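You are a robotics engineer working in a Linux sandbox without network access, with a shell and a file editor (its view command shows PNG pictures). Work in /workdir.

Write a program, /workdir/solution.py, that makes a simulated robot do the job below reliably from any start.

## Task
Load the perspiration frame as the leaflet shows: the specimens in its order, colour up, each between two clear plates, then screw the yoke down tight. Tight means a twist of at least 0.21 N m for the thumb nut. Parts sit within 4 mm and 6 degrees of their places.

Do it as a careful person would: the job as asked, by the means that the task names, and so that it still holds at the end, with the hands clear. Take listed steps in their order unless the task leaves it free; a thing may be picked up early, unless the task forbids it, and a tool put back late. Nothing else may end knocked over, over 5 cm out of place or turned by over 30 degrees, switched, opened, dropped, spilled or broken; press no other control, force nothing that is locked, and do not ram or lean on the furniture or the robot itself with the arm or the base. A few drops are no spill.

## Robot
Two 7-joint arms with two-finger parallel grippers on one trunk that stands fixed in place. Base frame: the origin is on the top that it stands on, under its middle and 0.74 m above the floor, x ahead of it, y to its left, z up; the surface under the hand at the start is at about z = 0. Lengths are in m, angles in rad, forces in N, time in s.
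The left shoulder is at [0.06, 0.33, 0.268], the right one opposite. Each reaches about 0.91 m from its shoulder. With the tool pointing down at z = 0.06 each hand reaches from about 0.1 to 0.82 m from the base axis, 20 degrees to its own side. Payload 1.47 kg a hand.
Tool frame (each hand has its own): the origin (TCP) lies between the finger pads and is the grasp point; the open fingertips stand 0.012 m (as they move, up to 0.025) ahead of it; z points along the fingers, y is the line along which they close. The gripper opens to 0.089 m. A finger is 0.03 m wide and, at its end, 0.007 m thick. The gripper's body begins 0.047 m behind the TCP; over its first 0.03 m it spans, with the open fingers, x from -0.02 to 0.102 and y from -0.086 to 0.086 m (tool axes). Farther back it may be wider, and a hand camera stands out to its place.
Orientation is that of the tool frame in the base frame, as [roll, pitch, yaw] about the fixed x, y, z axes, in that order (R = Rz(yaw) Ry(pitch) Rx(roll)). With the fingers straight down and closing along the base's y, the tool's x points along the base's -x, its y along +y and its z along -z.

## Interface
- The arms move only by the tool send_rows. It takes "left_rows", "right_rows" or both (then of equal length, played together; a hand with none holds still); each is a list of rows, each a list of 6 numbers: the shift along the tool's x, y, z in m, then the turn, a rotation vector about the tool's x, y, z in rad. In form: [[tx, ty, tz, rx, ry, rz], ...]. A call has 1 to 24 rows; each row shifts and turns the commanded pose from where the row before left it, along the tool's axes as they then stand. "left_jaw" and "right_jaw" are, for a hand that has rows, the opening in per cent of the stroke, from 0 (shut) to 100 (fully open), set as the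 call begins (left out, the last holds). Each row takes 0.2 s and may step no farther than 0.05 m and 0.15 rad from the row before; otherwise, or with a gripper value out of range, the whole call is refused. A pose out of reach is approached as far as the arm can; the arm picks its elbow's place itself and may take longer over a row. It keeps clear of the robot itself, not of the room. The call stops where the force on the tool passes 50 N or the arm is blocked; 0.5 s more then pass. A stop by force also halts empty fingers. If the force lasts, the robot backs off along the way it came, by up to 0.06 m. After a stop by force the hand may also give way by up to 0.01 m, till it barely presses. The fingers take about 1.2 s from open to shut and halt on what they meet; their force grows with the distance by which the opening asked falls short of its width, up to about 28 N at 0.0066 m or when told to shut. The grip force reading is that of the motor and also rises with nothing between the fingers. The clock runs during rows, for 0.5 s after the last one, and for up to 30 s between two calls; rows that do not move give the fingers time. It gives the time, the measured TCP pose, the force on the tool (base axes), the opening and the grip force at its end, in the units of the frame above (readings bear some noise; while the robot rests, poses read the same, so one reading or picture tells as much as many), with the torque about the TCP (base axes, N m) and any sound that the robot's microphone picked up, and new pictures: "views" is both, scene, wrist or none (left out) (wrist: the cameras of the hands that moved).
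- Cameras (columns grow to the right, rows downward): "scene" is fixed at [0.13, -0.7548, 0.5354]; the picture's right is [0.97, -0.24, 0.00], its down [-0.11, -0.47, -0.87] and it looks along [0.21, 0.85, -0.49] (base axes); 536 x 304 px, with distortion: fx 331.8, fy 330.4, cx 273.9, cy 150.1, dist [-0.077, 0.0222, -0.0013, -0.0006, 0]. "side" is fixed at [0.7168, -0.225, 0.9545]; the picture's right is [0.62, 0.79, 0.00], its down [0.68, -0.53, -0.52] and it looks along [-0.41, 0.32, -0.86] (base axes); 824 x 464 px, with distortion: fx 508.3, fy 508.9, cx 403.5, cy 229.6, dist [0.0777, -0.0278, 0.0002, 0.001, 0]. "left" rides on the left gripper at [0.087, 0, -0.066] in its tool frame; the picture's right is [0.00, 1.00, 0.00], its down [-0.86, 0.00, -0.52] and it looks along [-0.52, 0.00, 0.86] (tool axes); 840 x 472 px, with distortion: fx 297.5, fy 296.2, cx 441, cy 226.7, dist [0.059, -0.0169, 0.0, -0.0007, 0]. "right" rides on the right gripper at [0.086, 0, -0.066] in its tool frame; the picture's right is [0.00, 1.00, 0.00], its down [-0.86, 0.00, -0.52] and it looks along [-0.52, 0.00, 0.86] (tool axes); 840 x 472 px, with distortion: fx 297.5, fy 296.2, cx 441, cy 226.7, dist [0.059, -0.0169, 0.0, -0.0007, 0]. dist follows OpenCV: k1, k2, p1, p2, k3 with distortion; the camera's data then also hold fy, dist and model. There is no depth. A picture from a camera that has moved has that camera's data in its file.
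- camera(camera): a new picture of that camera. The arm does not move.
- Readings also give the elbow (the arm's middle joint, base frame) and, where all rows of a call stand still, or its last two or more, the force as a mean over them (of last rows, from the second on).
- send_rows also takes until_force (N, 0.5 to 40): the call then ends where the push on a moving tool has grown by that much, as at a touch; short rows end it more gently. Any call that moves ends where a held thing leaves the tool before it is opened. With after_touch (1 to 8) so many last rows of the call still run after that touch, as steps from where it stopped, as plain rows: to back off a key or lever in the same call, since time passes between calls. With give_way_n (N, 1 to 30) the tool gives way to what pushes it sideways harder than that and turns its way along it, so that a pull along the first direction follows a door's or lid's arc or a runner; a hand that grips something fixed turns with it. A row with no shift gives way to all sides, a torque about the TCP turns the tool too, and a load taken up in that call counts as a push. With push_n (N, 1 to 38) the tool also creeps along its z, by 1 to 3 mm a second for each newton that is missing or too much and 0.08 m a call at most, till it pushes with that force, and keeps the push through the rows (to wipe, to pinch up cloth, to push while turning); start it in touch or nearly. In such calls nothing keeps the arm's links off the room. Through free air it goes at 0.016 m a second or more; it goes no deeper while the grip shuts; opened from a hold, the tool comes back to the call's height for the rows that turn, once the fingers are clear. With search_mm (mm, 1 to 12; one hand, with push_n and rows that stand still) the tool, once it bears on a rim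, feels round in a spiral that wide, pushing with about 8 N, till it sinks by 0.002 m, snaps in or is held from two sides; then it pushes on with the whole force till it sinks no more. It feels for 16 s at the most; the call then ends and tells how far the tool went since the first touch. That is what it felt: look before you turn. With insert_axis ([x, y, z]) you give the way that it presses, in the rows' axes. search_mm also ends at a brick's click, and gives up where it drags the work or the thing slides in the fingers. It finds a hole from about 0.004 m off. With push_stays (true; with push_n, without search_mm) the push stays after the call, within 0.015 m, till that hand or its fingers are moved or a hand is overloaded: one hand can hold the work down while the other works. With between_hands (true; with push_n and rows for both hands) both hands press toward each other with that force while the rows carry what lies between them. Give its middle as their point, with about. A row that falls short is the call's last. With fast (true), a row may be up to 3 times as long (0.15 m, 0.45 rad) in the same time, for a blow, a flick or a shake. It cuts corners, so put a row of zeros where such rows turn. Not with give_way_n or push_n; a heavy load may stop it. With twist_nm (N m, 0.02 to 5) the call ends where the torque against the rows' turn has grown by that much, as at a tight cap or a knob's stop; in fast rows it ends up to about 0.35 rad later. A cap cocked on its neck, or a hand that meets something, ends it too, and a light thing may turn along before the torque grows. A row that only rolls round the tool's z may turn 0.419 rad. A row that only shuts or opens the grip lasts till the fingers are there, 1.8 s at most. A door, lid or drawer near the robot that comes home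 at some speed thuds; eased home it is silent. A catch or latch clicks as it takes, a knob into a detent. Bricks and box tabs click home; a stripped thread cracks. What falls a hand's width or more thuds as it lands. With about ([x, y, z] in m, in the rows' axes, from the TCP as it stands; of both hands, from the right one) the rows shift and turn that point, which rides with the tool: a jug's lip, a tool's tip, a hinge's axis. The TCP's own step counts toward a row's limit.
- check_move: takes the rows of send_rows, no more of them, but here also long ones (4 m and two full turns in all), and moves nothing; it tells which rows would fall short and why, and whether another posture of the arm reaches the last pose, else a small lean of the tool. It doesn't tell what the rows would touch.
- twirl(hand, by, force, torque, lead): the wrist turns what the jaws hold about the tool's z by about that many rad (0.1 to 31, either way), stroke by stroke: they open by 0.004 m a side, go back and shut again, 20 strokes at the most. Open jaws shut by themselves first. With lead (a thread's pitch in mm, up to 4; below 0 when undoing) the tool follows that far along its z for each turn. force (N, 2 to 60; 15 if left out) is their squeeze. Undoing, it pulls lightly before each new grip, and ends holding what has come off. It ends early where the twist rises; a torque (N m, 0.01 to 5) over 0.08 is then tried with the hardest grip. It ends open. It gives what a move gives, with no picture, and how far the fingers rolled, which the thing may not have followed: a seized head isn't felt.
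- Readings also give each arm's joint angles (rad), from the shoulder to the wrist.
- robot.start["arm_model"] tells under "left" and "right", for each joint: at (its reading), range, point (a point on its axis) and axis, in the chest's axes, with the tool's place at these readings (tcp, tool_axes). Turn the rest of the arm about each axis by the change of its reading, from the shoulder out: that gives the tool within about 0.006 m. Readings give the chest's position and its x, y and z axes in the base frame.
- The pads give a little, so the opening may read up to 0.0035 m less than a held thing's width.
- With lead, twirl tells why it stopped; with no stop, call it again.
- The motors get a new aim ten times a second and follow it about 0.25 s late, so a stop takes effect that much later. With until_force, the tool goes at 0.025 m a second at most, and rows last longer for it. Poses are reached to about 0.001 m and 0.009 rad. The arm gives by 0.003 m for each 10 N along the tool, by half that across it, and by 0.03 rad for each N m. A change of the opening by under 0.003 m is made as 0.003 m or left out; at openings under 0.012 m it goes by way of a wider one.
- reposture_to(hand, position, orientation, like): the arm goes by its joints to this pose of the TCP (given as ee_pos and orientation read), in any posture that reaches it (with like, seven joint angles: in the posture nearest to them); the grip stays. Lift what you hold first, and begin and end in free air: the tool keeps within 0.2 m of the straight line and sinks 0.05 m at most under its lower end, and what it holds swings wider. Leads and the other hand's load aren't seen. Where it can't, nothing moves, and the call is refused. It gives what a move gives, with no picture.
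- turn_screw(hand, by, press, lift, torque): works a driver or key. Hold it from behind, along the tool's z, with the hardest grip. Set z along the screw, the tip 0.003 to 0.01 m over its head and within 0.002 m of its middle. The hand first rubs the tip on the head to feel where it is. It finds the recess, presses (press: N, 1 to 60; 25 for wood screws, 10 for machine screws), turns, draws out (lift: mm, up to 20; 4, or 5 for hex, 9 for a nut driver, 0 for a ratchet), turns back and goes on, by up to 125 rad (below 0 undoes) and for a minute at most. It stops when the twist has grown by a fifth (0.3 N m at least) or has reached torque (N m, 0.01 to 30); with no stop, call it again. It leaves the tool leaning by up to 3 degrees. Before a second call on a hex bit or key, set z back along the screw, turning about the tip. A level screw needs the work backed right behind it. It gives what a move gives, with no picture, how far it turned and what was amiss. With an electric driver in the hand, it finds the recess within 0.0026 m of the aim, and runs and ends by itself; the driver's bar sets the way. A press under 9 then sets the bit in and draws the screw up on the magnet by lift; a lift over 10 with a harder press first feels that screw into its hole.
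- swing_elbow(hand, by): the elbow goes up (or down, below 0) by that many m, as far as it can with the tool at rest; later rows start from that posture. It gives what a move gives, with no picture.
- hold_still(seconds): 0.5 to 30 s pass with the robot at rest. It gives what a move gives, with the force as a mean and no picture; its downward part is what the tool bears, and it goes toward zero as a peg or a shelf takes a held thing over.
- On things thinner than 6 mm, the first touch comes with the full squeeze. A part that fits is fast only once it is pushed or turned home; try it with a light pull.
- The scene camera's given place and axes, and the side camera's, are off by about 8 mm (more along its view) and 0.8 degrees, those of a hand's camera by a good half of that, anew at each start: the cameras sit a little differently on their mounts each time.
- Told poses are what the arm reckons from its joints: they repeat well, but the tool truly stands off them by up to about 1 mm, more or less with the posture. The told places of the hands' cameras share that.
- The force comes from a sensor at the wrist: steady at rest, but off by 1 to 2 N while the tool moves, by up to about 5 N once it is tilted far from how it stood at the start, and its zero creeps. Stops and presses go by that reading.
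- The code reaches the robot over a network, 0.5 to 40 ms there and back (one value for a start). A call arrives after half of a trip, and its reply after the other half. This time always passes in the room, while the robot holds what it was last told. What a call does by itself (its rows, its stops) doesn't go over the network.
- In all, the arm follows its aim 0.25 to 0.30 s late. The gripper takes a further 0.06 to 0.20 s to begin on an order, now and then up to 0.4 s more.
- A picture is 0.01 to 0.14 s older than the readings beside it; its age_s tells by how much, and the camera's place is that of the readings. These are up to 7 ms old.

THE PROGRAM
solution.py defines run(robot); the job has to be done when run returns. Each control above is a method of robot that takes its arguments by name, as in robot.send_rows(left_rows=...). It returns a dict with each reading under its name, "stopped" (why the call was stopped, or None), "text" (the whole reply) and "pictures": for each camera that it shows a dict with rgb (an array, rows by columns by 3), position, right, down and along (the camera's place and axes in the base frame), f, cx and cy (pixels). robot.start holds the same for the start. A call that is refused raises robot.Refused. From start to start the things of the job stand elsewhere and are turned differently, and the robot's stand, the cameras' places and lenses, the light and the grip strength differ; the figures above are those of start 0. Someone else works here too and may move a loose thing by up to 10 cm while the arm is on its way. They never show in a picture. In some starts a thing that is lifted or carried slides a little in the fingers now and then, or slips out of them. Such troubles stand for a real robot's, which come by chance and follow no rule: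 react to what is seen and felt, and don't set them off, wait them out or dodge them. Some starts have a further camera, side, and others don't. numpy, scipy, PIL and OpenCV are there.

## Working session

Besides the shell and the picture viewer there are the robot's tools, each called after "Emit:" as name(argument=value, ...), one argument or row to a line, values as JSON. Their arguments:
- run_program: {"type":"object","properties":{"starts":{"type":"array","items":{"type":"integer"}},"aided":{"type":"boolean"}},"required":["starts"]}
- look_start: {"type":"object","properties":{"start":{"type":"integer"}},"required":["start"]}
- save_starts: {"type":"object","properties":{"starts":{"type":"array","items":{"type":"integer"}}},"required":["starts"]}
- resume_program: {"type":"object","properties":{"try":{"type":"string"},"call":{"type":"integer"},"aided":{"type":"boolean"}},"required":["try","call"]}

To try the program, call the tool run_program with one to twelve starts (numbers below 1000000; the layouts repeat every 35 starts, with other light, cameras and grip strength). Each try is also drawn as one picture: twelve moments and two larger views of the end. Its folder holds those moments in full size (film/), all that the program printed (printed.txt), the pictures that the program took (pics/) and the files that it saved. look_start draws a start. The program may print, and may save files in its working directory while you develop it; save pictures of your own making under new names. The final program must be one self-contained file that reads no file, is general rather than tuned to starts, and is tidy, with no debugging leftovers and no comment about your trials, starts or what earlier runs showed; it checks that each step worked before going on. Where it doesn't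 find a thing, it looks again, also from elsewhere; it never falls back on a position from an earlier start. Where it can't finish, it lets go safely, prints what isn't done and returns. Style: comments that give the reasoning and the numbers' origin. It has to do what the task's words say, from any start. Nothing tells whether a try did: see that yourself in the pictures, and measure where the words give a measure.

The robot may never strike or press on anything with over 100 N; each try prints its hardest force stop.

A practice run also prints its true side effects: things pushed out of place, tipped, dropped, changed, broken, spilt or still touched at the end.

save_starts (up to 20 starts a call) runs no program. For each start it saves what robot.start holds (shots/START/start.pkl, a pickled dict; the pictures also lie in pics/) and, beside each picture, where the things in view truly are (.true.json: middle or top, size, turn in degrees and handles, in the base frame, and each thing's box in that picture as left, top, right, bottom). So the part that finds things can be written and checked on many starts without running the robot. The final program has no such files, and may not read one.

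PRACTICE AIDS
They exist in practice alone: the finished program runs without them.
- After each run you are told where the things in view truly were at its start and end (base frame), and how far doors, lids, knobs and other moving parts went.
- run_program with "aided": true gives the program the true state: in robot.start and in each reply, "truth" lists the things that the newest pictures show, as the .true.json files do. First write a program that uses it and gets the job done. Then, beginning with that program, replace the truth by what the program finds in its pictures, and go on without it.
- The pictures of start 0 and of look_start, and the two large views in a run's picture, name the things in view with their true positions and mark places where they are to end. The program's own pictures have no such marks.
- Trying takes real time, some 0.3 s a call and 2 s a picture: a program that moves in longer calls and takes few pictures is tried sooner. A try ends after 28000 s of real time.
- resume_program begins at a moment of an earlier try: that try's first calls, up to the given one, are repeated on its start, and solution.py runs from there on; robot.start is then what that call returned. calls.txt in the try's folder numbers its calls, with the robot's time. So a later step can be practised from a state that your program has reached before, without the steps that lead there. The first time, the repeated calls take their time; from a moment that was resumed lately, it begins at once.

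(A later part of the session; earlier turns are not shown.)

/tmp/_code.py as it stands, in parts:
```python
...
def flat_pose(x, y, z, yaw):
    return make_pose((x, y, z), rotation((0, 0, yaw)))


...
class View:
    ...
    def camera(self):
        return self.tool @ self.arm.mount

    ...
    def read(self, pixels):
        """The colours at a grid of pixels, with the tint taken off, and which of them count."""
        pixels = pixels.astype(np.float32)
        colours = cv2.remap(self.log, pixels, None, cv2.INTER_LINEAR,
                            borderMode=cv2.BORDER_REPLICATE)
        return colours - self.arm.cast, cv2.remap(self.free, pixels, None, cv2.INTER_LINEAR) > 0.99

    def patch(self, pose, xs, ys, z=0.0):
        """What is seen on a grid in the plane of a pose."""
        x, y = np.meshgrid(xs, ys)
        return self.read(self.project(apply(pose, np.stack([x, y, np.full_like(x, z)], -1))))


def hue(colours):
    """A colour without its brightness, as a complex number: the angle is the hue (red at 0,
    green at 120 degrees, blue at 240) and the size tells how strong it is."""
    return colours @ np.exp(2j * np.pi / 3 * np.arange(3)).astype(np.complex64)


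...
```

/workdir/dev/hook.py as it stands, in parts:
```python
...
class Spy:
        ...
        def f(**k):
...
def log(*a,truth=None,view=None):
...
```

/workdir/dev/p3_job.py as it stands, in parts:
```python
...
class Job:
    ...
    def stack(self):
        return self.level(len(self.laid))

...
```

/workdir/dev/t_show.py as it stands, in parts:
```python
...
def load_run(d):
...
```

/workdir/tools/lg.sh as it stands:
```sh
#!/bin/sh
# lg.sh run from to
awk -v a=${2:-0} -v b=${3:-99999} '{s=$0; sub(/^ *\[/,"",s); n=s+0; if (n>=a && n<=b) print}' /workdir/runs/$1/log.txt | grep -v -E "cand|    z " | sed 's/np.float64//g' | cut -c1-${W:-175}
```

```bash
cd /workdir; cat dev/t_v.py; python3 dev/t_v.py a 040_start94:31 040_start94:133 040_start73:85 040_start73:165; ls runs/040_start73 runs/040_start73/pics | head -20
```

```text
import sys; sys.path.insert(0,'/workdir/dev')
from t_show import *
# usage: t_v.py out run:call run:call ...
ims=[]; R={}
for a in sys.argv[2:]:
    r,n=a.split(':'); d='/workdir/runs/'+r
    if d not in R: R[d]=load_run(d)
    v=R[d][int(n)]; im=cv2.imread(v.file); cv2.putText(im,a,(5,20),0,.6,(0,255,255),2); ims.append(im)
while len(ims)%2: ims.append(ims[0]*0)
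cv2.imwrite('/workdir/view/'+sys.argv[1]+'.png',np.vstack([np.hstack(ims[i:i+2]) for i in range(0,len(ims),2)]))
runs/040_start73:
calls.txt
film
film.png
log.pkl
log.txt
pics
printed.txt
solution.py
states.pkl
trace.txt

runs/040_start73/pics:
000_left.json
000_left.png
000_right.json
000_right.png
000_scene.json
000_scene.png
000_side.jsonTraceback (most recent call last):
  File "/workdir/dev/t_v.py", line 8, in <module>
    v=R[d][int(n)]; im=cv2.imread(v.file); cv2.putText(im,a,(5,20),0,.6,(0,255,255),2); ims.append(im)
      ~~~~^^^^^^^^
KeyError: 85
```

```bash
cd /workdir; W=170 tools/lg.sh 040_start73 78 86; W=170 tools/lg.sh 040_start73 155 166;  W=170 tools/lg.sh 040_start73 199 209
```

```text
[78]   frame 0.51 [-2.2 -0.6 -0.8  0.1] | true [1.8 0.4] foot 0.5 yaw 0.7 tilt 0
[78]   frame 0.57 [-1.6  1.  -0.1  0. ] | true [ 1.3 -1.1] foot -0.2 yaw 0.8 tilt 0
[78]   RECOVER clear plate 2.49 [ 11.2 200.7   6.2] [  0. -14.] | true [ 0.6 -0.2] foot -6.4 yaw 0.5 tilt 15
[78] LAY clear plate
[78]   holds [((2.18), [0.0, 0.014, 0.174, 0.0]), ((2.18), [0.0, -0.014, 0.174, 0.0]), ((2.18), [3.142, 0.014, 0.174, 0.0])]
[85]   low True [  0.3  -0.8 -14.2  -0.4  -0.1   0.1]
[85]   pick failed 0.0725
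[155]   frame 0.44 [ 0.3 -2.9 -1.1  0.3] | true [1.1 1. ] foot 0.6 yaw 0.7 tilt 0
[155]   frame 0.65 [-0.5 -0.2  0.2 -0.1] | true [ 1.8 -1.6] foot -0.7 yaw 1.0 tilt 0
[155]   RECOVER clear plate 2.57 [ 11.4 186.7  -1.2] [ 1. -0.] | true [ 0.7 -0.5] foot 0.6 yaw 0.3 tilt 0
[155]   holds [((2.86), [0.0, -0.014, 0.0, 0.0]), ((2.5), [3.142, 0.0, 0.0, 0.0]), ((2.4), [3.142, -0.014, 0.0, 0.0])]
[158]   size clear plate [1.] [ 0.1 -0.1  0.9  0.   0.4 -0.1] | true [ 0.6 -0.4] foot -0.3 yaw 0.3 tilt 0
[160]   size clear plate [1.] [-0.  -0.3  0.4  0.3  0.1  0. ] | true [ 0.6 -0.1] foot -0.4 yaw 0.3 tilt 0
[164]   low True [  0.2  -1.  -11.8  -0.1   0.1   0. ]
[165]   pick failed 0.0504
[199]   frame 0.48 [-0.3 -2.4 -0.9  0.2] | true [1.8 0.8] foot 0.3 yaw 0.7 tilt 0
[199]   frame 0.65 [ 0.2 -0.1 -0.5 -0.1] | true [ 1.3 -1.6] foot -0.2 yaw 1.0 tilt 0
[199]   RECOVER clear plate 2.72 [  8.2 178.2  -1. ] [ 0. -1.] | true [ 0.2 -0. ] foot 0.7 yaw 0.4 tilt 0
[199]   holds [((2.91), [3.142, 0.0, 0.0, 0.0]), ((2.89), [0.0, 0.014, 0.0, 0.0]), ((2.82), [0.0, 0.0, 0.0, 0.0])]
[202]   size clear plate [0.98] [-0.4 -0.4  0.9  0.4  0.3  0. ] | true [0.6 0.4] foot -0.2 yaw 0.4 tilt 0
[204]   size clear plate [0.92] [ 0.3  0.2  0.4  0.   0.  -0. ] | true [0.3 0.3] foot -0.4 yaw 0.4 tilt 0
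[208]   low True [ -0.9  -0.1 -17.3   0.1  -0.   -0. ]
[208]   pick failed 0.0716
```

```bash
cd /workdir; python3 dev/t_v.py a 040_start94:31 040_start94:133 040_start73:158 040_start73:204
```

```text
(no output)
```

View /workdir/view/a.png

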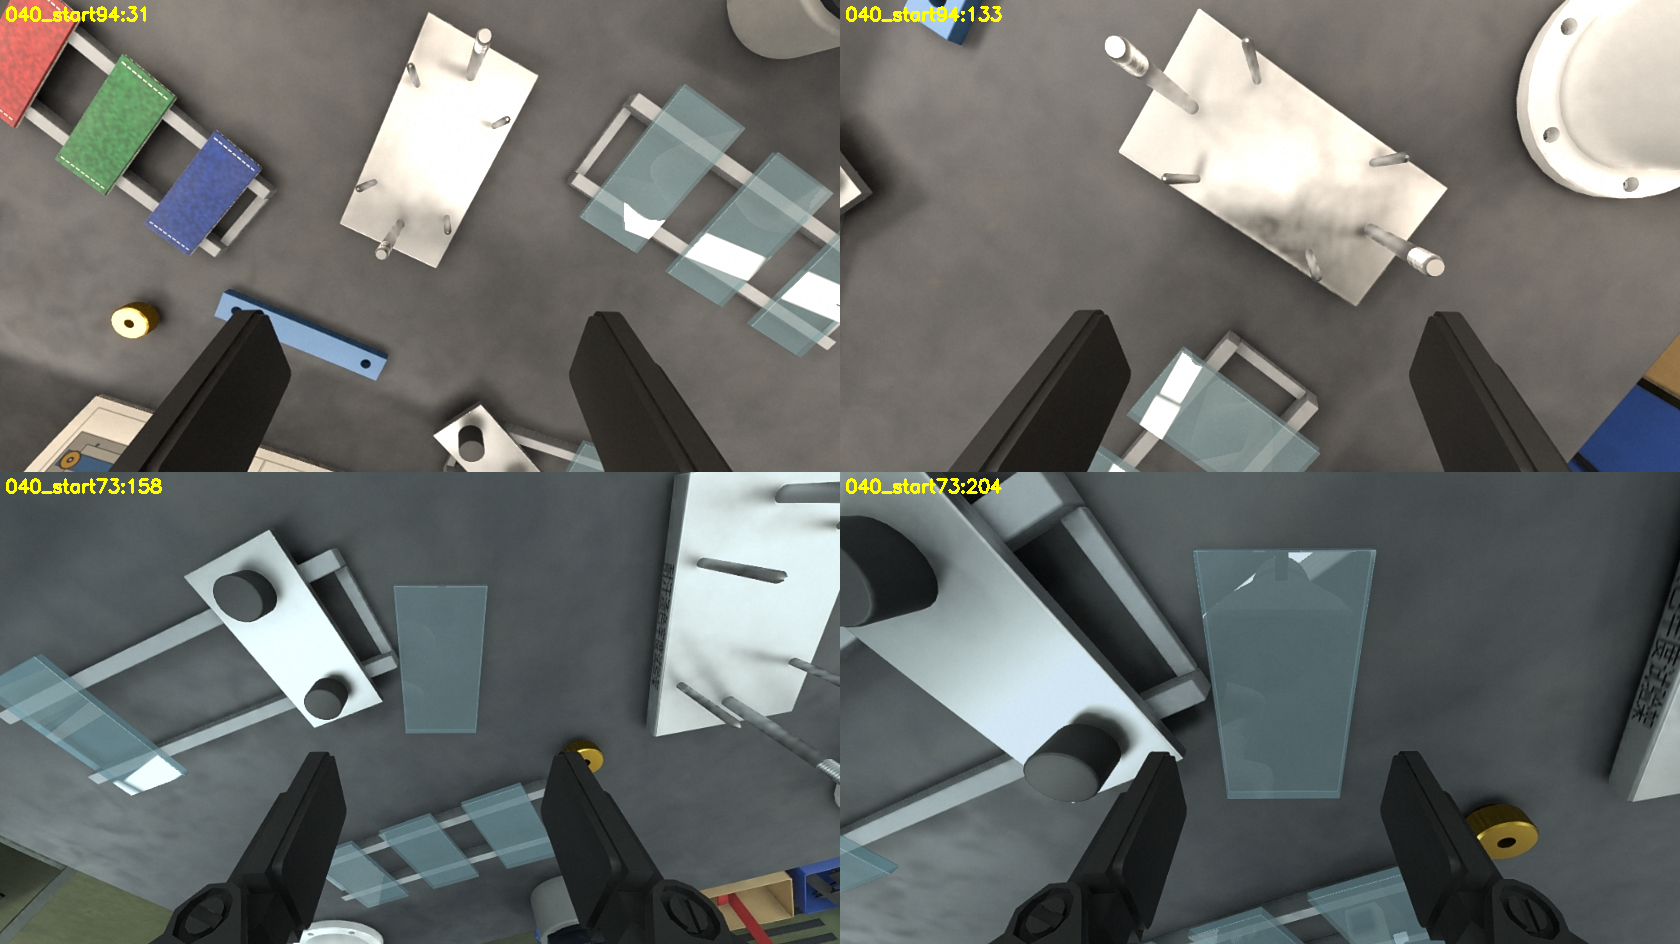

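```bash
cd /workdir; grep -h "calibrated " runs/*/log.txt | grep -v NOTE | sed 's/.*calibrated \([a-z]*\) [0-9.]* \[\([^]]*\)\].*/\1 \2/' | sort -u | python3 -c "
import sys,numpy as np
A=np.array([[float(x) for x in l.split()[1:]] for l in sys.stdin if len(l.split())==7]); print(len(A)); print('sd',A.std(0).round(2)); print('max',np.abs(A).max(0)); print(np.sort(A[:,2].round())[::4])"; grep -E "^\[?(83|84|85|162|163|164|206|207|208)\b" runs/040_start73/trace.txt | cut -c1-260; cat dev/hook.py | head -80
```

```text
110
sd [2.98 3.05 4.64 0.26 0.23 0.18]
max [ 8.   7.3 13.4  0.7  0.6  0.5]
[-13. -10.  -8.  -7.  -6.  -6.  -5.  -4.  -4.  -3.  -3.  -3.  -2.  -2.
  -2.  -1.   0.   0.  -0.   0.   1.   2.   2.   3.   4.   5.   7.  11.]
83 send l 9 {'until_force': 3.5} t152.9 [350.6 -13.6  33.1] [-0.5  0.2  0.8] gap 72.5 [ 0.95  0.3  -0.06  2.29 -0.1   0.59  0.43] stopped in row 6 (left hand): the force 
84 send l 6 {'until_force': 3.5} t154.1 [351.2 -12.6  33.6] [-0.7  0.2  1.4] gap 72.5 [ 0.94  0.29 -0.05  2.29 -0.09  0.59  0.41] stopped in row 3 (left hand): the force 
85 send l 3 {} t155.2 [351.6 -13.   36.4] [ 0.1  0.4 -0.1] gap 72.5 [ 0.94  0.29 -0.05  2.29 -0.08  0.59  0.41] 
162 send l 9 {'until_force': 3.5} t298.6 [371.5 -39.1  30.2] [-0.9  0.3  1.2] gap 72.0 [ 0.92  0.37 -0.04  2.19  0.03  0.58  0.29] stopped in row 7 (left hand): the force 
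163 send l 5 {'until_force': 3.5} t299.6 [372.1 -39.2  30.3] [-0.6  0.6  1. ] gap 72.0 [ 0.91  0.37 -0.04  2.19  0.03  0.58  0.28] stopped in row 3 (left hand): the force 
164 send l 3 {} t300.7 [373.  -38.2  33.5] [0.1 0.5 0. ] gap 72.0 [ 0.91  0.36 -0.04  2.19  0.03  0.58  0.28] 
206 send l 9 {'until_force': 3.5} t374.1 [344.3 -31.6  36.3] [0.2 0.2 0.8] gap 71.6 [ 0.84  0.3   0.06  2.28 -0.04  0.56  0.33] stopped in row 5 (left hand): the force 
207 send l 7 {'until_force': 3.5} t375.3 [342.7 -30.9  36.1] [-0.5 -0.1  1.2] gap 71.6 [ 0.84  0.3   0.06  2.29 -0.04  0.56  0.34] stopped in row 3 (left hand): the force 
208 send l 3 {} t376.4 [343.1 -30.4  39. ] [ 0.2  0.2 -0.1] gap 71.6 [ 0.84  0.29  0.06  2.29 -0.04  0.56  0.33] 

# ---- development logging
import pickle, time, builtins
def say(*a):
    with open('log.txt','a') as f: builtins.print(*a,file=f)
class Spy:
    def __init__(s, robot):
        s.r=robot; s.start=robot.start; s.Refused=robot.Refused; s.log=[]; s.tag=''; s.n=0; s.troubles=0; s.inject=None; s.trace=open('trace.txt','w'); s.count={}; s.truth=robot.start.get('truth'); s.state={}
        s.note(robot.start)
        global SPY; SPY=s
    def note(s,rep):
        if rep.get('truth'): s.truth=rep['truth']
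        s.state.update({k:v for k,v in rep.items() if k not in('pictures','arm_model','text','truth')})
        for cam,p in rep.get('pictures',{}).items():
            k=s.count[cam]=s.count.get(cam,-1)+1
            s.log.append(dict({a:b for a,b in p.items() if a!='rgb'},cam=cam,k=k,n=s.n,tag=s.tag,state=dict(s.state),truth=rep.get('truth')))
    def __getattr__(s,name):
        def f(**k):
            s.n+=1
            if name=='camera':
                import sys; f=sys._getframe(2); s.tag=f.f_code.co_name
            rep=s.inject(s,name,k) if s.inject else None
            try:
                if rep is None: rep=getattr(s.r,name)(**k)
            except s.Refused as e: s.n-=1; say('  [%d] NOTE REFUSED'%s.n,name,e,np.round(k.get('like',[]),2)); raise
            s.note(rep)
            h=k.get('hand') or ('left' if 'left_rows' in k else 'right' if 'right_rows' in k else None)
            if h and name!='check_move': builtins.print(s.n,name[:4],h[0],len(k.get(h+'_rows',[])),{a:b for a,b in k.items() if 'rows' not in a and a not in('hand','position','orientation','like')},'t%.1f'%rep['t'],(1000*np.array(rep[h+'_ee_pos'])).round(1),np.array(rep[h+'_ft_force']),'gap %.1f'%(1000*rep[h+'_finger_gap']),np.array(rep[h+'_joint angles']),(rep['stopped'] or '')[:40],file=s.trace,flush=True)
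            if rep['stopped'] and 'as much as was asked' not in rep['stopped']: say('  [%d] %s stopped: %s'%(s.n,name,rep['stopped'].split(';')[0]))
            elif rep['stopped'] and VERBOSE: h='left' if 'left_rows' in k else 'right'; say('  [%d] touch z=%.1f'%(s.n,1000*rep[h+'_ee_pos'][2]),rep[h+'_ft_force'],rep[h+'_torque'],rep['stopped'][:22])
            if name=='reposture_to' and np.abs(np.subtract(k['like'],rep[k['hand']+'_joint angles'])).max()>0.05: say('  [%d] reposture'%s.n,k['hand'],np.round(k['like'],2),rep[k['hand']+'_joint angles'])
            if name=='check_move' and 'short' in rep['text']: say('  [%d] check:'%s.n,rep['text'].split('(row')[-1][:75])
            for l in rep['text'].split('\n'):
                if any(w in l.split(':')[0] for w in('sound','hear','micro')): say('  [%d]'%s.n,l)
            return rep
        return f
    def save(s): pickle.dump(s.log,open('log.pkl','wb'))

np.set_printoptions(precision=2,suppress=True,linewidth=200)
SPY=None; VERBOSE=False
NM={'frame':'frame base','clear plate':'acrylic plate','pressure plate':'pressure plate','yoke':'yoke bar','thumb nut':'thumb nut'}
def six(p): return np.r_[p[:3,3]*1000,np.degrees(rotation_vector(p[:3,:3]))].round(1)
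def log(*a,truth=None,view=None):
    x=[]
    if truth and SPY and SPY.truth:
        k,p=truth; c=[t for t in SPY.truth if t['name']==NM.get(k.name,'webbing specimen')]
        if c:
            t=min(c,key=lambda t:np.linalg.norm(np.array(t['centre'])-p[:3,3])); d=apply(inverse(p),t['centre'])*1000
            x=['| true',d[:2].round(1),'foot %.1f'%(t['foot_top_z'][0]*1000-p[2,3]*1000),'yaw %.1f'%np.degrees(wrap(2*(np.radians(t['yaw'])-heading(p)))/2),'tilt',t['tilt']]
    say('[%d]'%(SPY.n if SPY else 0),*a,*x)

STATES={}
def dump(job):
    st={k:v for k,v in SPY.start.items() if k not in('truth','text')}
    st['pictures']={c:{k:v for k,v in p.items() if k!='rgb'} for c,p in st['pictures'].items()}
    STATES[SPY.n]=dict(start=st,wanted={k.name:v for k,v in job.wanted.items()},parts=[(p.kind.name,p.pose,p.score,p.fallen,p.overturned) for p in job.parts],laid=[k.name for k in job.laid],plan=[k.name for k in job.plan],loads=[a.load and a.load.name for a in job.pilot.arms],
        attrs=copy.deepcopy({k:v for k,v in vars(job).items() if isinstance(v,(float,int,np.ndarray)) or k=='nuts'}),leaflet=job.pilot.leaflet,readings=dict(SPY.state),
        arms=[(a.mount,a.calibrated,a.cast,a.shade,a.grip,a.span) for a in job.pilot.arms],truth=SPY.truth,first=job.first_seen and job.first_seen.pose)
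    if job.bare and 'bare' not in STATES: STATES['bare']=[c.cell_contents for c in job.bare.__closure__ if isinstance(c.cell_contents,np.ndarray)][0].astype(np.float16)
    pickle.dump(STATES,open('states.pkl','wb'))
def restore(robot,S):
    K={k.name:k for k in KIT}; now=dict(robot.start); spy=Spy(robot); spy.start=S['start']; job=Job(spy)
    job.pilot.arms[0].readings.update(S['readings']); job.pilot.arms[0].readings.update(now)
    spy.state.update(S['readings'])
    job.wanted={K[k]:v for k,v in S['wanted'].items()}; job.parts=[Part(K[k],*r) for k,*r in S['parts']]
    job.laid=[K[k] for k in S['laid']]; job.plan=[K[k] for k in S['plan']]
    room=S['bare'].astype(float)
    job.bare=lambda p: room[tuple(np.rint((p[:2]-(0.4,0))/.005+170).astype(int).clip(0,340)[::-1])]
    for a,l in zip(job.pilot.arms,S['loads']): a.load=K.get(l); a.target=a.pose
    vars(job).update(S['attrs']); job.first_seen=Part(FRAME,S.get('first',job.frame)); job.pilot.set_room(S['leaflet'])
    for a,r in zip(job.pilot.arms,S['arms']): a.mount,a.calibrated,a.cast,a.shade,a.grip,a.span=r
    return spy,job
def drive(robot,job,work=None):
    t=time.time()
    try: (work or job.work)(); print('DONE')
    except (Trouble,robot.Refused) as e: print('TROUBLE',e); dump(job)
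    finally: robot.save(); print('real',round(time.time()-t))
    job.withdraw()
```

```bash
cd /workdir; cat dev/t_show.py | head -40; cat dev/p2d_fallen.py | sed -n 1,100p
```

```text
import sys; sys.path.insert(0,'/workdir/dev')
from t_fit import *
import re
def load_run(d):
    vs=run_views(g,d)
    for a in {v.arm for v in vs}:
        m=top_colour([v for v in vs if v.arm is a and v.meta['tag']=='look_around']); a.cast=m-m.mean(); a.shade=m.mean()
    for l in open(d+'/log.txt' if os.path.exists(d+'/log.txt') else d+'/printed.txt'):
        m=re.search(r'calibrated (\w+) \S+ \[(.*?)\]',l)
        if m:
            x=np.array(m[2].split(),float); a=[v.arm for v in vs if v.arm.side==m[1]][0]; a.mount=a.mount@nudge(np.r_[x[:3]/1000,np.radians(x[3:])])
    return {v.meta['n']:v for v in vs}
def crop(v,items,box=(270,10),k=2,size=(300,400)):
    im=cv2.resize(bgr(v),None,fx=k,fy=k,interpolation=cv2.INTER_CUBIC)
    for kd,p in items: draw(im,v,kd,p,k)
    return im[k*box[1]:k*(box[1]+size[1]),k*box[0]:k*(box[0]+size[0])]
def load_resumed(d,sd,n):
    """views of a resumed try; sd,n: folder and key of the dumped state"""
    S=pickle.load(open(sd+'/states.pkl','rb'))[n]; L=pickle.load(open(d+'/log.pkl','rb')); rd=dict(S['start'])
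    arms={c:Arm(Fake(S['start']),rd,c) for c in('left','right')}
    for a,(m,c,t) in zip(arms.values(),S['arms']): a.mount,a.calibrated,a.cast=m,c,t
    out={}
    for c in arms:
        Lc=[l for l in L if l['cam']==c and l['n']>0]; fs=sorted(glob.glob(f"{d}/pics/*_{c}.png"))[-len(Lc):]
        for l,f in zip(Lc,fs):
            rd.update(l['state']); v=View(arms[c],dict(l,rgb=cv2.imread(f)[...,::-1])); v.meta=l; v.file=f; out[l['n']]=v
    return out,S


# ----------------------------------------------------------------------------------------------
# Finding a part that has fallen, and may lie tilted on anything
# ----------------------------------------------------------------------------------------------
FOUND = 1.2     # of 3: a point each for the fitted outline, the edges and the colour


class Clues:
    """What a view says for and against poses of a part, as maps that are quick to read."""

    def __init__(self, view, kind, others):
        self.view, self.kind = view, kind
        colours = view.log - view.arm.cast
        strength = np.abs(hue(colours))
        if kind is PLATE:           # against it speaks only the bare top; the rest may shine through
            bare = (strength < 0.08) & (colours.mean(-1) < view.arm.shade + 0.35)
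            face = np.where(has_hue(colours, kind.hue, 0.08, 20) & (strength < 0.5), 1, -0.1 - bare)
        elif kind is PRESSURE_PLATE:
            face = np.where(strength < 0.1, (colours.mean(-1) - view.arm.shade) / 0.5 - 0.4, -1)
        elif kind is BACK:
            face = np.where(is_cream(view, colours), 1, -1)
        else:
            face = np.where(has_hue(colours, kind.hue, 0.25), 1, -1)
        ceiling = np.ones(face.shape, np.float32)
        for box in others:          # their colours are accounted for
            cv2.fillConvexPoly(ceiling, view.hull(box), 0.1)
        self.face = face.clip(-1, ceiling).astype(np.float32) * view.free
        self.dark = np.clip((view.arm.shade - colours.mean(-1)) / 0.2, -1, 1) * (strength < 0.1)
        slopes = np.stack([cv2.Sobel(view.log, -1, 1 - axis, axis, scale=0.25) for axis in (0, 1)])
        turned = [np.linalg.norm(np.tensordot((-np.sin(a), np.cos(a)), slopes, 1), axis=-1) / 3 ** 0.5
                  for a in np.arange(8) * np.pi / 8]
        free = cv2.erode(view.free, np.ones((3, 3)))
        self.sharp = [np.clip((turned[k] - 0.7 * turned[k - 4] - 0.03) / 0.08, 0, 1) * free
                      for k in range(8)]
        self.edges = None
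        along = np.linspace(-0.4, 0.4, 6) * (0.4 if kind is NUT else 1)     # four short tangents
        outline = [(side, k) for side in (-0.5, 0.5) for k in along]
        outline += [(k, side) for side, k in outline]
        inside = list(itertools.product(along, (-0.3, 0.3)))
        self.points = np.c_[np.array(outline + inside) * (kind.length, kind.width),
                            np.full(36, kind.thickness)]
        if kind is PRESSURE_PLATE:
            self.points = np.vstack([self.points, [(x, 0, BOSS_TOP) for x in (BOSS_X, -BOSS_X)]])

    def blur(self, radius):
        wide = np.ones((2 * (radius // 2) + 1,) * 2)
        self.edges = np.stack([cv2.GaussianBlur(cv2.dilate(edge, wide), (0, 0), radius / 2)
                               for edge in self.sharp])

    def score(self, places, turns):
        """Up to 1 for an outline that lies on edges of its own direction, and as much for a
        face that covers the part's colour and no other."""
        pixels = self.view.project(self.points @ turns.transpose(0, 2, 1) + places[:, None])
        column, row = np.rint(pixels).astype(int).clip(0, np.subtract(self.face.shape, 1)[::-1]).T
        runs = pixels[:, 5:24:6] - pixels[:, 0:24:6]
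        direction = np.rint(np.arctan2(runs[..., 1], runs[..., 0]) * 8 / np.pi).astype(int) % 8
        sides = self.edges[direction.T.repeat(6, 0), row[:24], column[:24]].reshape(4, 6, -1).mean(1)
        sight = self.view.camera[:3, 3] - places
        facing = (turns[:, :, 2] * sight).sum(1) / np.linalg.norm(sight, axis=1)
        face = self.face[row[24:36], column[24:36]].mean(0)
        if self.kind is PRESSURE_PLATE:
            face = (face + self.dark[row[36:], column[36:]].mean(0)) / 2
        return (0.75 * sides.mean(0) + 0.25 * sides.min(0) + face) * facing.clip(0.01) ** 0.5


def locate(views, kind, place, others, ground, hints):
    """The part within 0.15 m of a place that the views agree on best. Random poses that keep
    above the ground are scored on blurred edges, and the best of them climb on ever sharper
    ones. The hints are likely poses, which are weighed in any case."""
    if not views:
        return Part(kind, make_pose(place))
    clues = [Clues(view, kind, others) for view in views]
    dice = np.random.default_rng(0)
    underside = np.array(list(itertools.product(*np.outer((kind.length, kind.width),
                                                          (-0.5, 0, 0.5)), [0])))

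    def height(places, turns):
        points = underside @ turns.transpose(0, 2, 1) + places[:, None]
        return (points[..., 2] - ground(points)).min(1)

    def score(places, turns):
        return sum(clue.score(places, turns) for clue in clues) / len(clues)

    count = 50000
    tilts = dice.normal(size=(count, 3)) * dice.choice((0.03, 0.2, 0.5), (count, 1)) * (1, 1, 0)
    yaws = dice.uniform(0, np.pi, (count, 1)) * (0, 0, 1)
    turns = (Rotation.from_rotvec(tilts) * Rotation.from_rotvec(yaws)).as_matrix()
    places = np.c_[place[:2] + dice.uniform(-0.15, 0.15, (count, 2)), np.zeros(count)]
    places[:, 2] = 0.07 * dice.random(count) ** 3 - height(places, turns)
    for radius, keep, step in ((9, 240, 0.006), (5, 120, 0.003), (3, 60, 0.002), (1, 40, 0.001)):
        for clue in clues:
            clue.blur(radius)
        best = np.argsort(-score(places, turns))[:keep]
        places, turns = places[best], turns[best]
        for _ in range(10):
            moves = dice.normal(size=(keep, 24, 6)) * step * dice.random((keep, 24, 1))
            moves[:, 0] = 0
            spins = Rotation.from_rotvec(moves[..., 3:].reshape(-1, 3) * (45, 25, 20))
            turns = turns.repeat(24, 0) @ spins.as_matrix()
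```

```bash
cd /workdir; grep -l "pick failed" runs/03[0-9]*/log.txt runs/040*/log.txt | while read f; do echo $f $(grep -c "pick failed" $f) $(grep -c "DROPPED" $f); done; echo; grep -c DROPPED runs/03[3-6]*/log.txt runs/040*/log.txt | awk -F: '{s+=$2} END{print s, NR}'
cat > dev/t_bare2.py <<'E'
import sys; sys.path.insert(0,'/workdir/dev')
from t_show import *
tiles=[]
for a in sys.argv[1:]:
    d='/workdir/runs/'+a; V=load_run(d)
    ns=[int(m[1]) for m in re.finditer(r'\[(\d+)\]   RECOVER (?:clear|\w+ spec|yoke|thumb|pressure)',open(d+'/log.txt').read())][:2]
    for n in ns:
        ks=[k for k in sorted(V) if k<=n][-3:]; vs=[V[k] for k in ks]
        c=np.mean([v.camera[:3,3] for v in vs],0); st=np.arange(-60,61)*.0025
        P=[v.patch(flat_pose(c[0],c[1],0.005,0),st,st) for v in vs]
        col=np.ma.stack([np.ma.array(p,mask=np.repeat(~f[...,None],3,2)) for p,f in P])
        o=np.exp(np.ma.median(col,0).filled(0))-12
        odd=np.ma.stack([np.ma.array((np.abs(hue(p))>0.1)|(np.abs(p.mean(-1)-v.arm.shade)>0.38),mask=~f) for (p,f),v in zip(P,vs)]).mean(0).filled(1)
        im=np.vstack([o.clip(0,255)[...,::-1],np.repeat((255*(odd>.6)+90*((odd>.3)&(odd<=.6)))[...,None],3,2)]).astype(np.uint8)
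        im=cv2.resize(im,None,fx=1.7,fy=1.7); cv2.putText(im,a[:3]+'_'+a[9:]+':%d'%n,(3,12),0,.4,(0,255,255),1); tiles.append(im)
while len(tiles)%8: tiles.append(tiles[0]*0)
cv2.imwrite('/workdir/view/a.png',np.vstack([np.hstack(tiles[i:i+8]) for i in range(0,len(tiles),8)]))
E
python3 dev/t_bare2.py 040_start73 040_start85 040_start91 040_start96 040_start102 040_start39 036_start39 036_start61
```

```text
runs/031_start10/log.txt 23 9
runs/033_start15/log.txt 1 1
runs/034_start59/log.txt 1 1
runs/034_start67/log.txt 1 5
runs/036_start39/log.txt 9 5
runs/036_start56/log.txt 8 4
runs/036_start61/log.txt 1 0
runs/036_start64/log.txt 2 3
runs/040_start39/log.txt 11 7
runs/040_start73/log.txt 60 1
runs/040_start85/log.txt 1 1
runs/040_start96/log.txt 1 4

42 34
```

View /workdir/view/a.png

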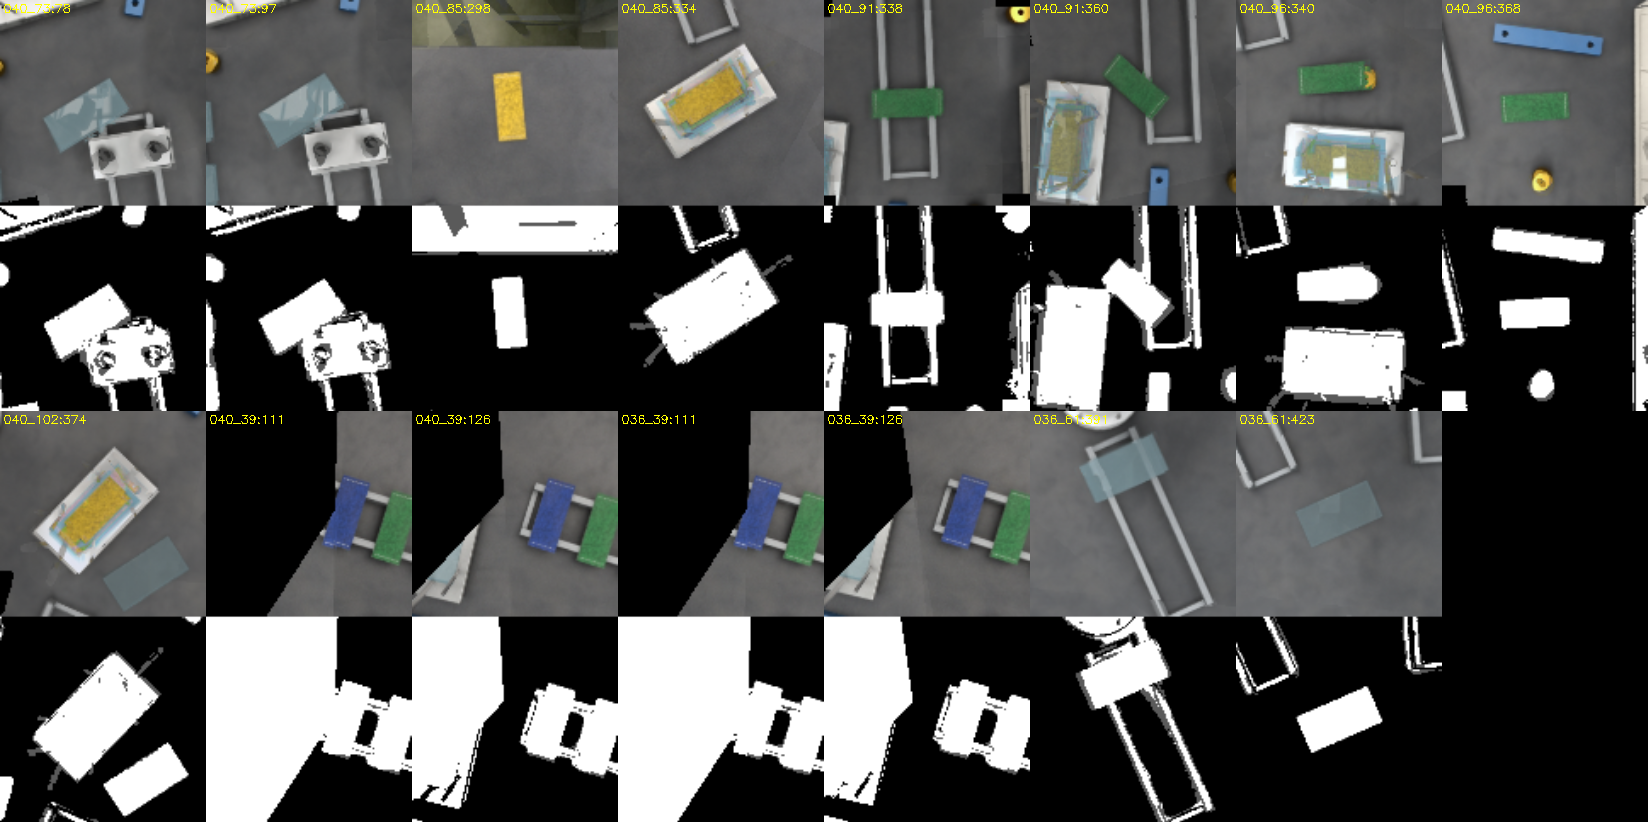

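```bash
cd /workdir; awk '/^== 040_start39/{f=1} /^== 040_start73/{f=0} f' /tmp/s.txt | grep -v "   frame 0" | grep -v "send_rows stopped" | cut -c1-150 | head -90
```

```text
== 040_start39 22 lays real 1690
    [84] LAY red specimen
    [111]   RECOVER red specimen 2.03 [ -49.5 -289.9   12.8] [ 0. -1.] | true [-0.3  0.5] foot -0.8 yaw 0.6 tilt 0
    [126]   RECOVER green specimen 2.7 [ -58.5 -214.8   12.1] [ 0. -1.] | true [-0.   0.6] foot -0.1 yaw 0.8 tilt 0
    [141]   NOTE set aside [ 616.5 -262.8    2.7] 0.025
    [152]   NOTE the right hand falls short
    [153]   NOTE the right hand falls short
    [155]   NOTE the right hand falls short
    [157]   NOTE the right hand falls short
    [159]   NOTE the right hand falls short
    [162]   NOTE the green specimen has slipped out of the fingers
    [162]   DROPPED green specimen [ 507.6 -303.   140.3  106.8  144.8    0.1]
    [174]   RECOVER green specimen 2.62 [-180.9   56.     3.1] [-0. -1.] | true [-0.4 -0.1] foot -1.0 yaw 1.0 tilt 0
    [174] LAY red specimen
    [189]   RECOVER red specimen 2.03 [ -48.1 -287.5   15.2] [ 1. -0.] | true [-0.2  0.2] foot -1.2 yaw -0.1 tilt 0
    [196]   NOTE slide red specimen True [-85.56 -27.92   0.  ] [ 849.7  -83.5   39.3 -168.1  -26.7  -42.9] [ 0.28  0.95  0.04  1.06 -0.03  0.63 -0.01
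    [250] LAY clear plate
    [261]   NOTE the clear plate has slipped out of the fingers
    [261]   DROPPED clear plate [ 522.  -103.9  139.6 -140.3  112.7    0.3]
    [272]   RECOVER clear plate 2.18 [61.3 71.9 11.5] [ -7. -10.] | true [-0.8  0.7] foot -12.5 yaw -0.6 tilt 13
    [272] LAY clear plate
    [280]   pick failed 0.0499
    [292]   RECOVER clear plate 2.37 [64.1 68.4 13.1] [ -6. -11.] | true [ 0.2 -0.4] foot -12.1 yaw -0.5 tilt 14
    [300]   pick failed 0.0499
    [311]   RECOVER clear plate 2.14 [62.2 59.9 14.4] [ -6. -14.] | true [-0.1  0.2] foot -13.8 yaw -0.6 tilt 16
    [320]   pick failed 0.0499
    [331]   RECOVER clear plate 2.22 [62.3 57.5 15.3] [ -5. -15.] | true [0.1 0.5] foot -13.9 yaw -1.3 tilt 18
    [339]   pick failed 0.0499
    [351]   RECOVER clear plate 2.28 [64.  55.1 16.6] [ -6. -18.] | true [-0.1  0.8] foot -16.3 yaw -1.0 tilt 21
    [369]   NOTE set aside [ 363.8 -303.8    0.7] 0.0228
    [386]   aim 0.35 [-0.8 -0.1 -0.5 -0.   0.1 -0.4] 0.42 [ 0.3  0.   1.1  0.3 -3.1  0.1] | true [ 2.5 -0.5] foot -1.9 yaw 0.3 tilt 0
    [416] LAY blue specimen
    [427]   pick failed 0.032
    [439]   RECOVER blue specimen 2.92 [-169.9  -62.6    2.6] [-0. -1.] | true [-0.5  0.2] foot -1.3 yaw 0.4 tilt 0
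    [450]   pick failed 0.032
    [462]   RECOVER blue specimen 2.83 [-186.3 -136.6   -1.8] [0. 1.] | true [ 0.7 -0.3] foot -1.9 yaw 1.1 tilt 0
    [494]   laid | true [-0.9  5.1] foot 0.2 yaw 0.6 tilt 0
    [495]   RECOVER specimen is off
    [495] LAY blue specimen
    [516]   NOTE the blue specimen has slipped out of the fingers
    [516]   DROPPED blue specimen [ 525.5 -111.6   76.  -111.2 -141.2   -0.4]
    [528]   RECOVER blue specimen 2.85 [-0.3 -5.4 26.6] [ 0. -0.] | true [0.2 0. ] foot -1.0 yaw 0.6 tilt 0
    [528] LAY blue specimen
    [537]   pick failed 0.0324
    [548]   RECOVER blue specimen 2.73 [-1.1 -8.  26.6] [-0. -1.] | true [ 0.2 -0.4] foot -0.8 yaw 0.7 tilt 0
    [556]   pick failed 0.0297
    [568]   RECOVER blue specimen 2.83 [-0.1 -8.9 26.8] [ 0. -1.] | true [0.2 0.7] foot -1.1 yaw 1.0 tilt 0
    [577]   pick failed 0.0329
    [588]   RECOVER blue specimen 2.73 [-0.8 -9.5 26.4] [-0. -0.] | true [-0.4  0.6] foot -1.0 yaw 1.2 tilt 0
    [597]   pick failed 0.0336
    [608]   RECOVER blue specimen 2.7 [-0.6 -8.2 26.6] [-0. -0.] | true [-0.2  0.2] foot -0.7 yaw 1.2 tilt 0
    [617]   NOTE the blue specimen has slipped out of the fingers
    [617]   DROPPED blue specimen [ 532.4 -108.6   67.8 -112.3 -140.5    0.5]
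    [629]   RECOVER blue specimen 2.84 [ 0.2 -9.1 26.5] [ 0. -0.] | true [-0.3  0.8] foot -1.2 yaw 1.0 tilt 0
    [629] LAY blue specimen
    [660]   laid | true [1.7 0.8] foot -6.7 yaw 0.2 tilt 0
    [661]   RECOVER specimen is off
    [661] LAY blue specimen
    [677]   NOTE the blue specimen has slipped out of the fingers
    [677]   DROPPED blue specimen [ 524.7 -109.3  105.5 -141.   111.7   -0.2]
    [688]   RECOVER blue specimen 2.93 [ 0.5  2.4 26. ] [ 0. -1.] | true [ 0.2 -0.6] foot -0.6 yaw 0.3 tilt 0
    [688] LAY blue specimen
    [689]   laid NOTE fell in | true [0.6 1.8] foot -1.0 yaw 0.1 tilt 0
    [734] LAY yellow specimen
    [748]   RECOVER yellow specimen 2.23 [ -45.3 -354.    10.7] [ -1. -22.] | true [ 0.5 -3. ] foot 1.0 yaw 1.8 tilt 0
    [755]   NOTE slide yellow specimen False [-23.84  -6.92   0.  ] [ 875.4  -75.4   42.1 -162.4  -23.1  -59.3] [ 0.16  0.99  0.23  1.11 -0.4   0.37  
    [784]   RECOVER yellow specimen 2.66 [ -46.  -339.1   13.1] [ 0. -1.] | true [0.4 0.4] foot -1.4 yaw 0.9 tilt 0
    [791]   NOTE slide yellow specimen False [-9.45 -2.9   0.  ] [ 861.1  -79.6   44.6 -162.   -24.3  -59.1] [ 0.3   0.91  0.01  1.25 -0.03  0.28  0.0
    [820]   RECOVER yellow specimen 2.63 [ -47.1 -332.3   14.4] [0. 1.] | true [ 0.8 -0.1] foot -2.7 yaw 1.0 tilt 0
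    [827]   NOTE slide yellow specimen True [-128.17  -39.1     0.  ] [ 881.2  -74.1   39.4 -156.2  -23.3  -70.7] [ 0.3   0.99  0.    1.22 -0.04  0.09
    [894] LAY clear plate
    [906]   NOTE the clear plate has slipped out of the fingers
    [906]   DROPPED clear plate [ 401.4   30.4  140.4 -119.  -134.8    0.1]
    [918]   RECOVER clear plate 2.71 [179.5  31.    6.8] [ 1. -8.] | true [0.2 0.8] foot -4.0 yaw 0.6 tilt 9
    [965] LAY green specimen
    [989]   NOTE the green specimen has slipped out of the fingers
    [989]   DROPPED green specimen [ 524.7 -110.2   81.7  140.6 -111.8    0.2]
    [1000]   RECOVER green specimen 2.84 [ 1.3 -7.4 40.6] [-0. -0.] | true [ 0.4 -0.2] foot 0.3 yaw 1.1 tilt 0
    [1000] LAY green specimen
    [1008]   pick failed 0.0324
    [1020]   RECOVER green specimen 2.73 [  2.5 -10.1  41.3] [ 0. -0.] | true [-0.6  0.2] foot 0.1 yaw 1.1 tilt 0
    [1050] LAY clear plate
    [1056]   NOTE look again clear plate
    [1191] LAY nut
    [1204]   RECOVER rim 490 [35.4  39.27]
    [1204]   RECOVER thumb nut 2.22 [  95.9 -229.6    0.6] [0. 0.] | true [-0.5 -0.6] foot 0.0 yaw 80.3 tilt 0
    [1207]   NOTE slide thumb nut False [-18.29   8.09   0.  ] [718.4  39.1  44.2 158.4 -33.4  57.8] [-0.32  0.72  0.79  1.77 -1.37  0.33  0.96] | tru
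    [1216]   NOTE the left hand falls short
    TROUBLE the left hand falls short
```

```bash
cd /workdir; W=150 tools/lg.sh 040_start39 126 163; grep -E "^(14[2-9]|15[0-9]|16[0-2]) " runs/040_start39/trace.txt | cut -c1-170;  grep -E "^(120[5-9]|121[0-9]) " runs/040_start39/trace.txt | cut -c1-230
```

```text
[126]   frame 0.0 [0. 0. 0. 0.] | true [-0.6 -0.2] foot 0.0 yaw 1.0 tilt 0
[126]   frame 0.88 [ 2.2 -2.   0.   0.2] | true [-2.8  1.8] foot -0.0 yaw 0.8 tilt 0
[126]   RECOVER green specimen 2.7 [ -58.5 -214.8   12.1] [ 0. -1.] | true [-0.   0.6] foot -0.1 yaw 0.8 tilt 0
[129]   size blue specimen [1.] [-0.7 10.5  0.2  0.   0.3 -1.6] | true [-0.1 -0.6] foot -0.2 yaw 0.9 tilt 0
[131]   size blue specimen [1.] [0.3 0.3 0.2 0.  0.4 0.1] | true [-0.4 -0.9] foot -0.2 yaw 0.8 tilt 0
[133]   low False [ 0.1  0.3  0.6 -0.1 -0.1  0.1]
[141]   NOTE set aside [ 616.5 -262.8    2.7] 0.025
[146]   size green specimen [1.] [0.4 0.6 0.3 0.3 0.4 0. ] | true [-0.5  0. ] foot -0.3 yaw 0.8 tilt 0
[148]   size green specimen [1.] [ 0.2  0.2  0.1 -0.2  0.3 -0. ] | true [-0.7 -0.1] foot -0.1 yaw 0.8 tilt 0
[150]   low False [-0.3 -0.1  0.2  0.   0.   0.1]
[152]   NOTE the right hand falls short
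[153]   NOTE the right hand falls short
[154]   reposture right [ 0.06 -0.72  0.    2.65  0.    1.22 -1.81] inf 0.0
[155]   NOTE the right hand falls short
[156]   reposture right [ 0.06 -0.72  0.    2.65  0.    1.22 -1.81] inf 0.0
[157]   NOTE the right hand falls short
[158]   reposture right [ 0.06 -0.72  0.    2.65  0.    1.22 -1.81] inf 0.0
[159]   NOTE the right hand falls short
  [162] send_rows stopped: stopped in row 14 (right hand): the held thing left the tool
  [162] heard: thud
[162]   NOTE the green specimen has slipped out of the fingers
[162]   DROPPED green specimen [ 507.6 -303.   140.3  106.8  144.8    0.1]
142 send r 1 {'right_jaw': 76.4904386951631} t292.8 [ 616.4 -262.7   25. ] [-0.5  0.  -0.4] gap 68.1 [ 0.35  0.6  -0.25  1.86  0.21  0.71 -1.89] 
143 send r 6 {} t294.5 [ 616.9 -262.8  139.7] [-0.5  0.1 -0.4] gap 68.1 [ 0.36  0.4  -0.28  1.79  0.13  0.96 -1.84] 
145 send r 10 {'right_jaw': 60.742407199100114} t299.7 [ 746.4 -116.7  139.9] [-0.5  0.2 -0.3] gap 54.1 [ 0.33  1.2  -0.15  0.42  0.14  1.5  -1.6 ] 
147 send r 5 {} t301.4 [ 747.9 -115.6   64.7] [-0.3  0.  -0.3] gap 54.1 [ 0.35  1.17 -0.13  0.7   0.13  1.26 -1.61] 
149 send r 3 {} t302.6 [ 747.8 -115.4   58.8] [-0.1 -0.2 -0.2] gap 54.1 [ 0.34  1.23 -0.13  0.59  0.12  1.32 -1.61] 
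150 send r 9 {'until_force': 3.5} t305.0 [ 747.7 -115.7   34.7] [-0.3  0.1 -0.3] gap 54.1 [ 0.34  1.25 -0.12  0.63  0.12  1.27 -1.6 ] 
151 send r 1 {'right_jaw': 35.995492660556415} t306.7 [ 747.7 -115.7   34.9] [-0.4 -0.1 -0.2] gap 40.0 [ 0.34  1.25 -0.12  0.63  0.12  1.27 -1.6 ] 
152 send r 5 {} t308.7 [ 746.3 -116.   108.9] [-0.4  0.1 -0.4] gap 40.0 [ 0.33  1.23 -0.1   0.45  0.09  1.46 -1.59] 
153 send r 4 {} t309.7 [ 744.8 -116.7  128.6] [-0.1 -0.3 -0.5] gap 40.0 [ 0.32  1.24 -0.09  0.38  0.09  1.52 -1.58] 
154 send r 4 {} t311.2 [ 742.7 -116.8  139.2] [-0.3  0.1 -0.6] gap 40.0 [ 0.32  1.25 -0.08  0.32  0.08  1.56 -1.58] 
155 send r 5 {} t318.6 [ 743.3 -117.3  140.2] [-0.2  0.  -0.6] gap 40.0 [ 0.32  1.23 -0.08  0.36  0.08  1.54 -1.58] 
156 send r 4 {} t320.0 [ 743.4 -117.4  140.1] [-0.2  0.  -0.3] gap 40.0 [ 0.32  1.23 -0.08  0.36  0.08  1.54 -1.58] 
157 send r 4 {} t326.0 [ 740.9 -117.3  150.1] [-0.1  0.   0. ] gap 40.0 [ 0.32  1.2  -0.08  0.39  0.07  1.54 -1.58] 
158 send r 4 {} t327.4 [ 741.  -117.5  151.1] [-0.3 -0.1 -0.3] gap 40.0 [ 0.32  1.2  -0.08  0.39  0.07  1.54 -1.58] 
159 send r 4 {} t333.8 [ 739.3 -118.4  160.7] [-0.3 -0.3  0.1] gap 40.0 [ 0.32  1.18 -0.08  0.4   0.07  1.56 -1.58] 
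160 send r 4 {} t335.1 [ 739.3 -118.4  160.7] [-0.2  0.  -0.3] gap 40.0 [ 0.32  1.18 -0.08  0.4   0.07  1.56 -1.58] 
162 send r 16 {} t341.8 [ 507.6 -303.   140.3] [-0.5  0.3  0.2] gap 29.2 [ 0.1   0.04 -0.04  2.26  0.    0.84 -1.81] stopped in row 14 (right hand): the held
1206 send l 24 {'left_jaw': 0.0} t2278.0 [690.6  51.8 146.7] [0.  0.2 0.9] gap 0.0 [-0.28  0.7   0.79  1.76 -1.33  0.42  1.06] 
1207 send l 4 {'left_jaw': 0.0} t2279.4 [691.   51.4 144.1] [-0.2  0.6  1.2] gap 0.0 [-0.32  0.72  0.79  1.77 -1.37  0.33  0.96] 
1208 send l 4 {} t2280.8 [718.5  38.5  61.8] [-0.3  0.5  0.8] gap 0.0 [-0.18  0.95  0.67  1.58 -1.57  0.3   1.1 ] 
1209 send l 15 {'until_force': 3.5} t2283.9 [719.7  38.9  44.5] [-0.3  0.6  1.5] gap 0.0 [-0.16  0.99  0.64  1.55 -1.61  0.28  1.12] stopped in row 13 (left hand): the force
1210 send l 6 {'until_force': 3.5} t2285.1 [717.7  39.3  44.6] [0.1 0.6 1.6] gap 0.0 [-0.16  0.98  0.64  1.56 -1.61  0.27  1.14] stopped in row 3 (left hand): the force 
1211 send l 4 {'push_n': 4.8, 'insert_axis': [-0.644217687237691, -0.0, 0.7648421872844885]} t2286.5 [699.4  47.5  41.4] [-0.5  0.1  0.7] gap 0.0 [-0.17  0.93  0.61  1.64 -1.7   0.25  1.25] 
1212 send l 5 {} t2288.1 [672.1  59.1 142.3] [-0.3  0.5  1. ] gap 0.0 [-0.33  0.65  0.76  1.86 -1.37  0.27  1.01] 
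1214 send l 16 {'left_jaw': 49.49381327334082} t2293.7 [704.2  45.5 140.1] [ 0.2 -0.1  0.7] gap 44.4 [ 0.2   1.13  0.67  0.65 -0.61  1.49  1.52] 
1216 send l 5 {} t2294.6 [712.2  42.7 138.6] [ 0.2 -0.6  0.2] gap 44.4 [ 0.28  1.23  0.64  0.43 -0.6   1.56  1.48] 
1218 send l 16 {} t2300.3 [479.3 330.  460.2] [ 0.4 -0.2  0.4] gap 44.4 [-0.54 -0.12  0.49  1.48  0.05  1.76  2.29] 
```

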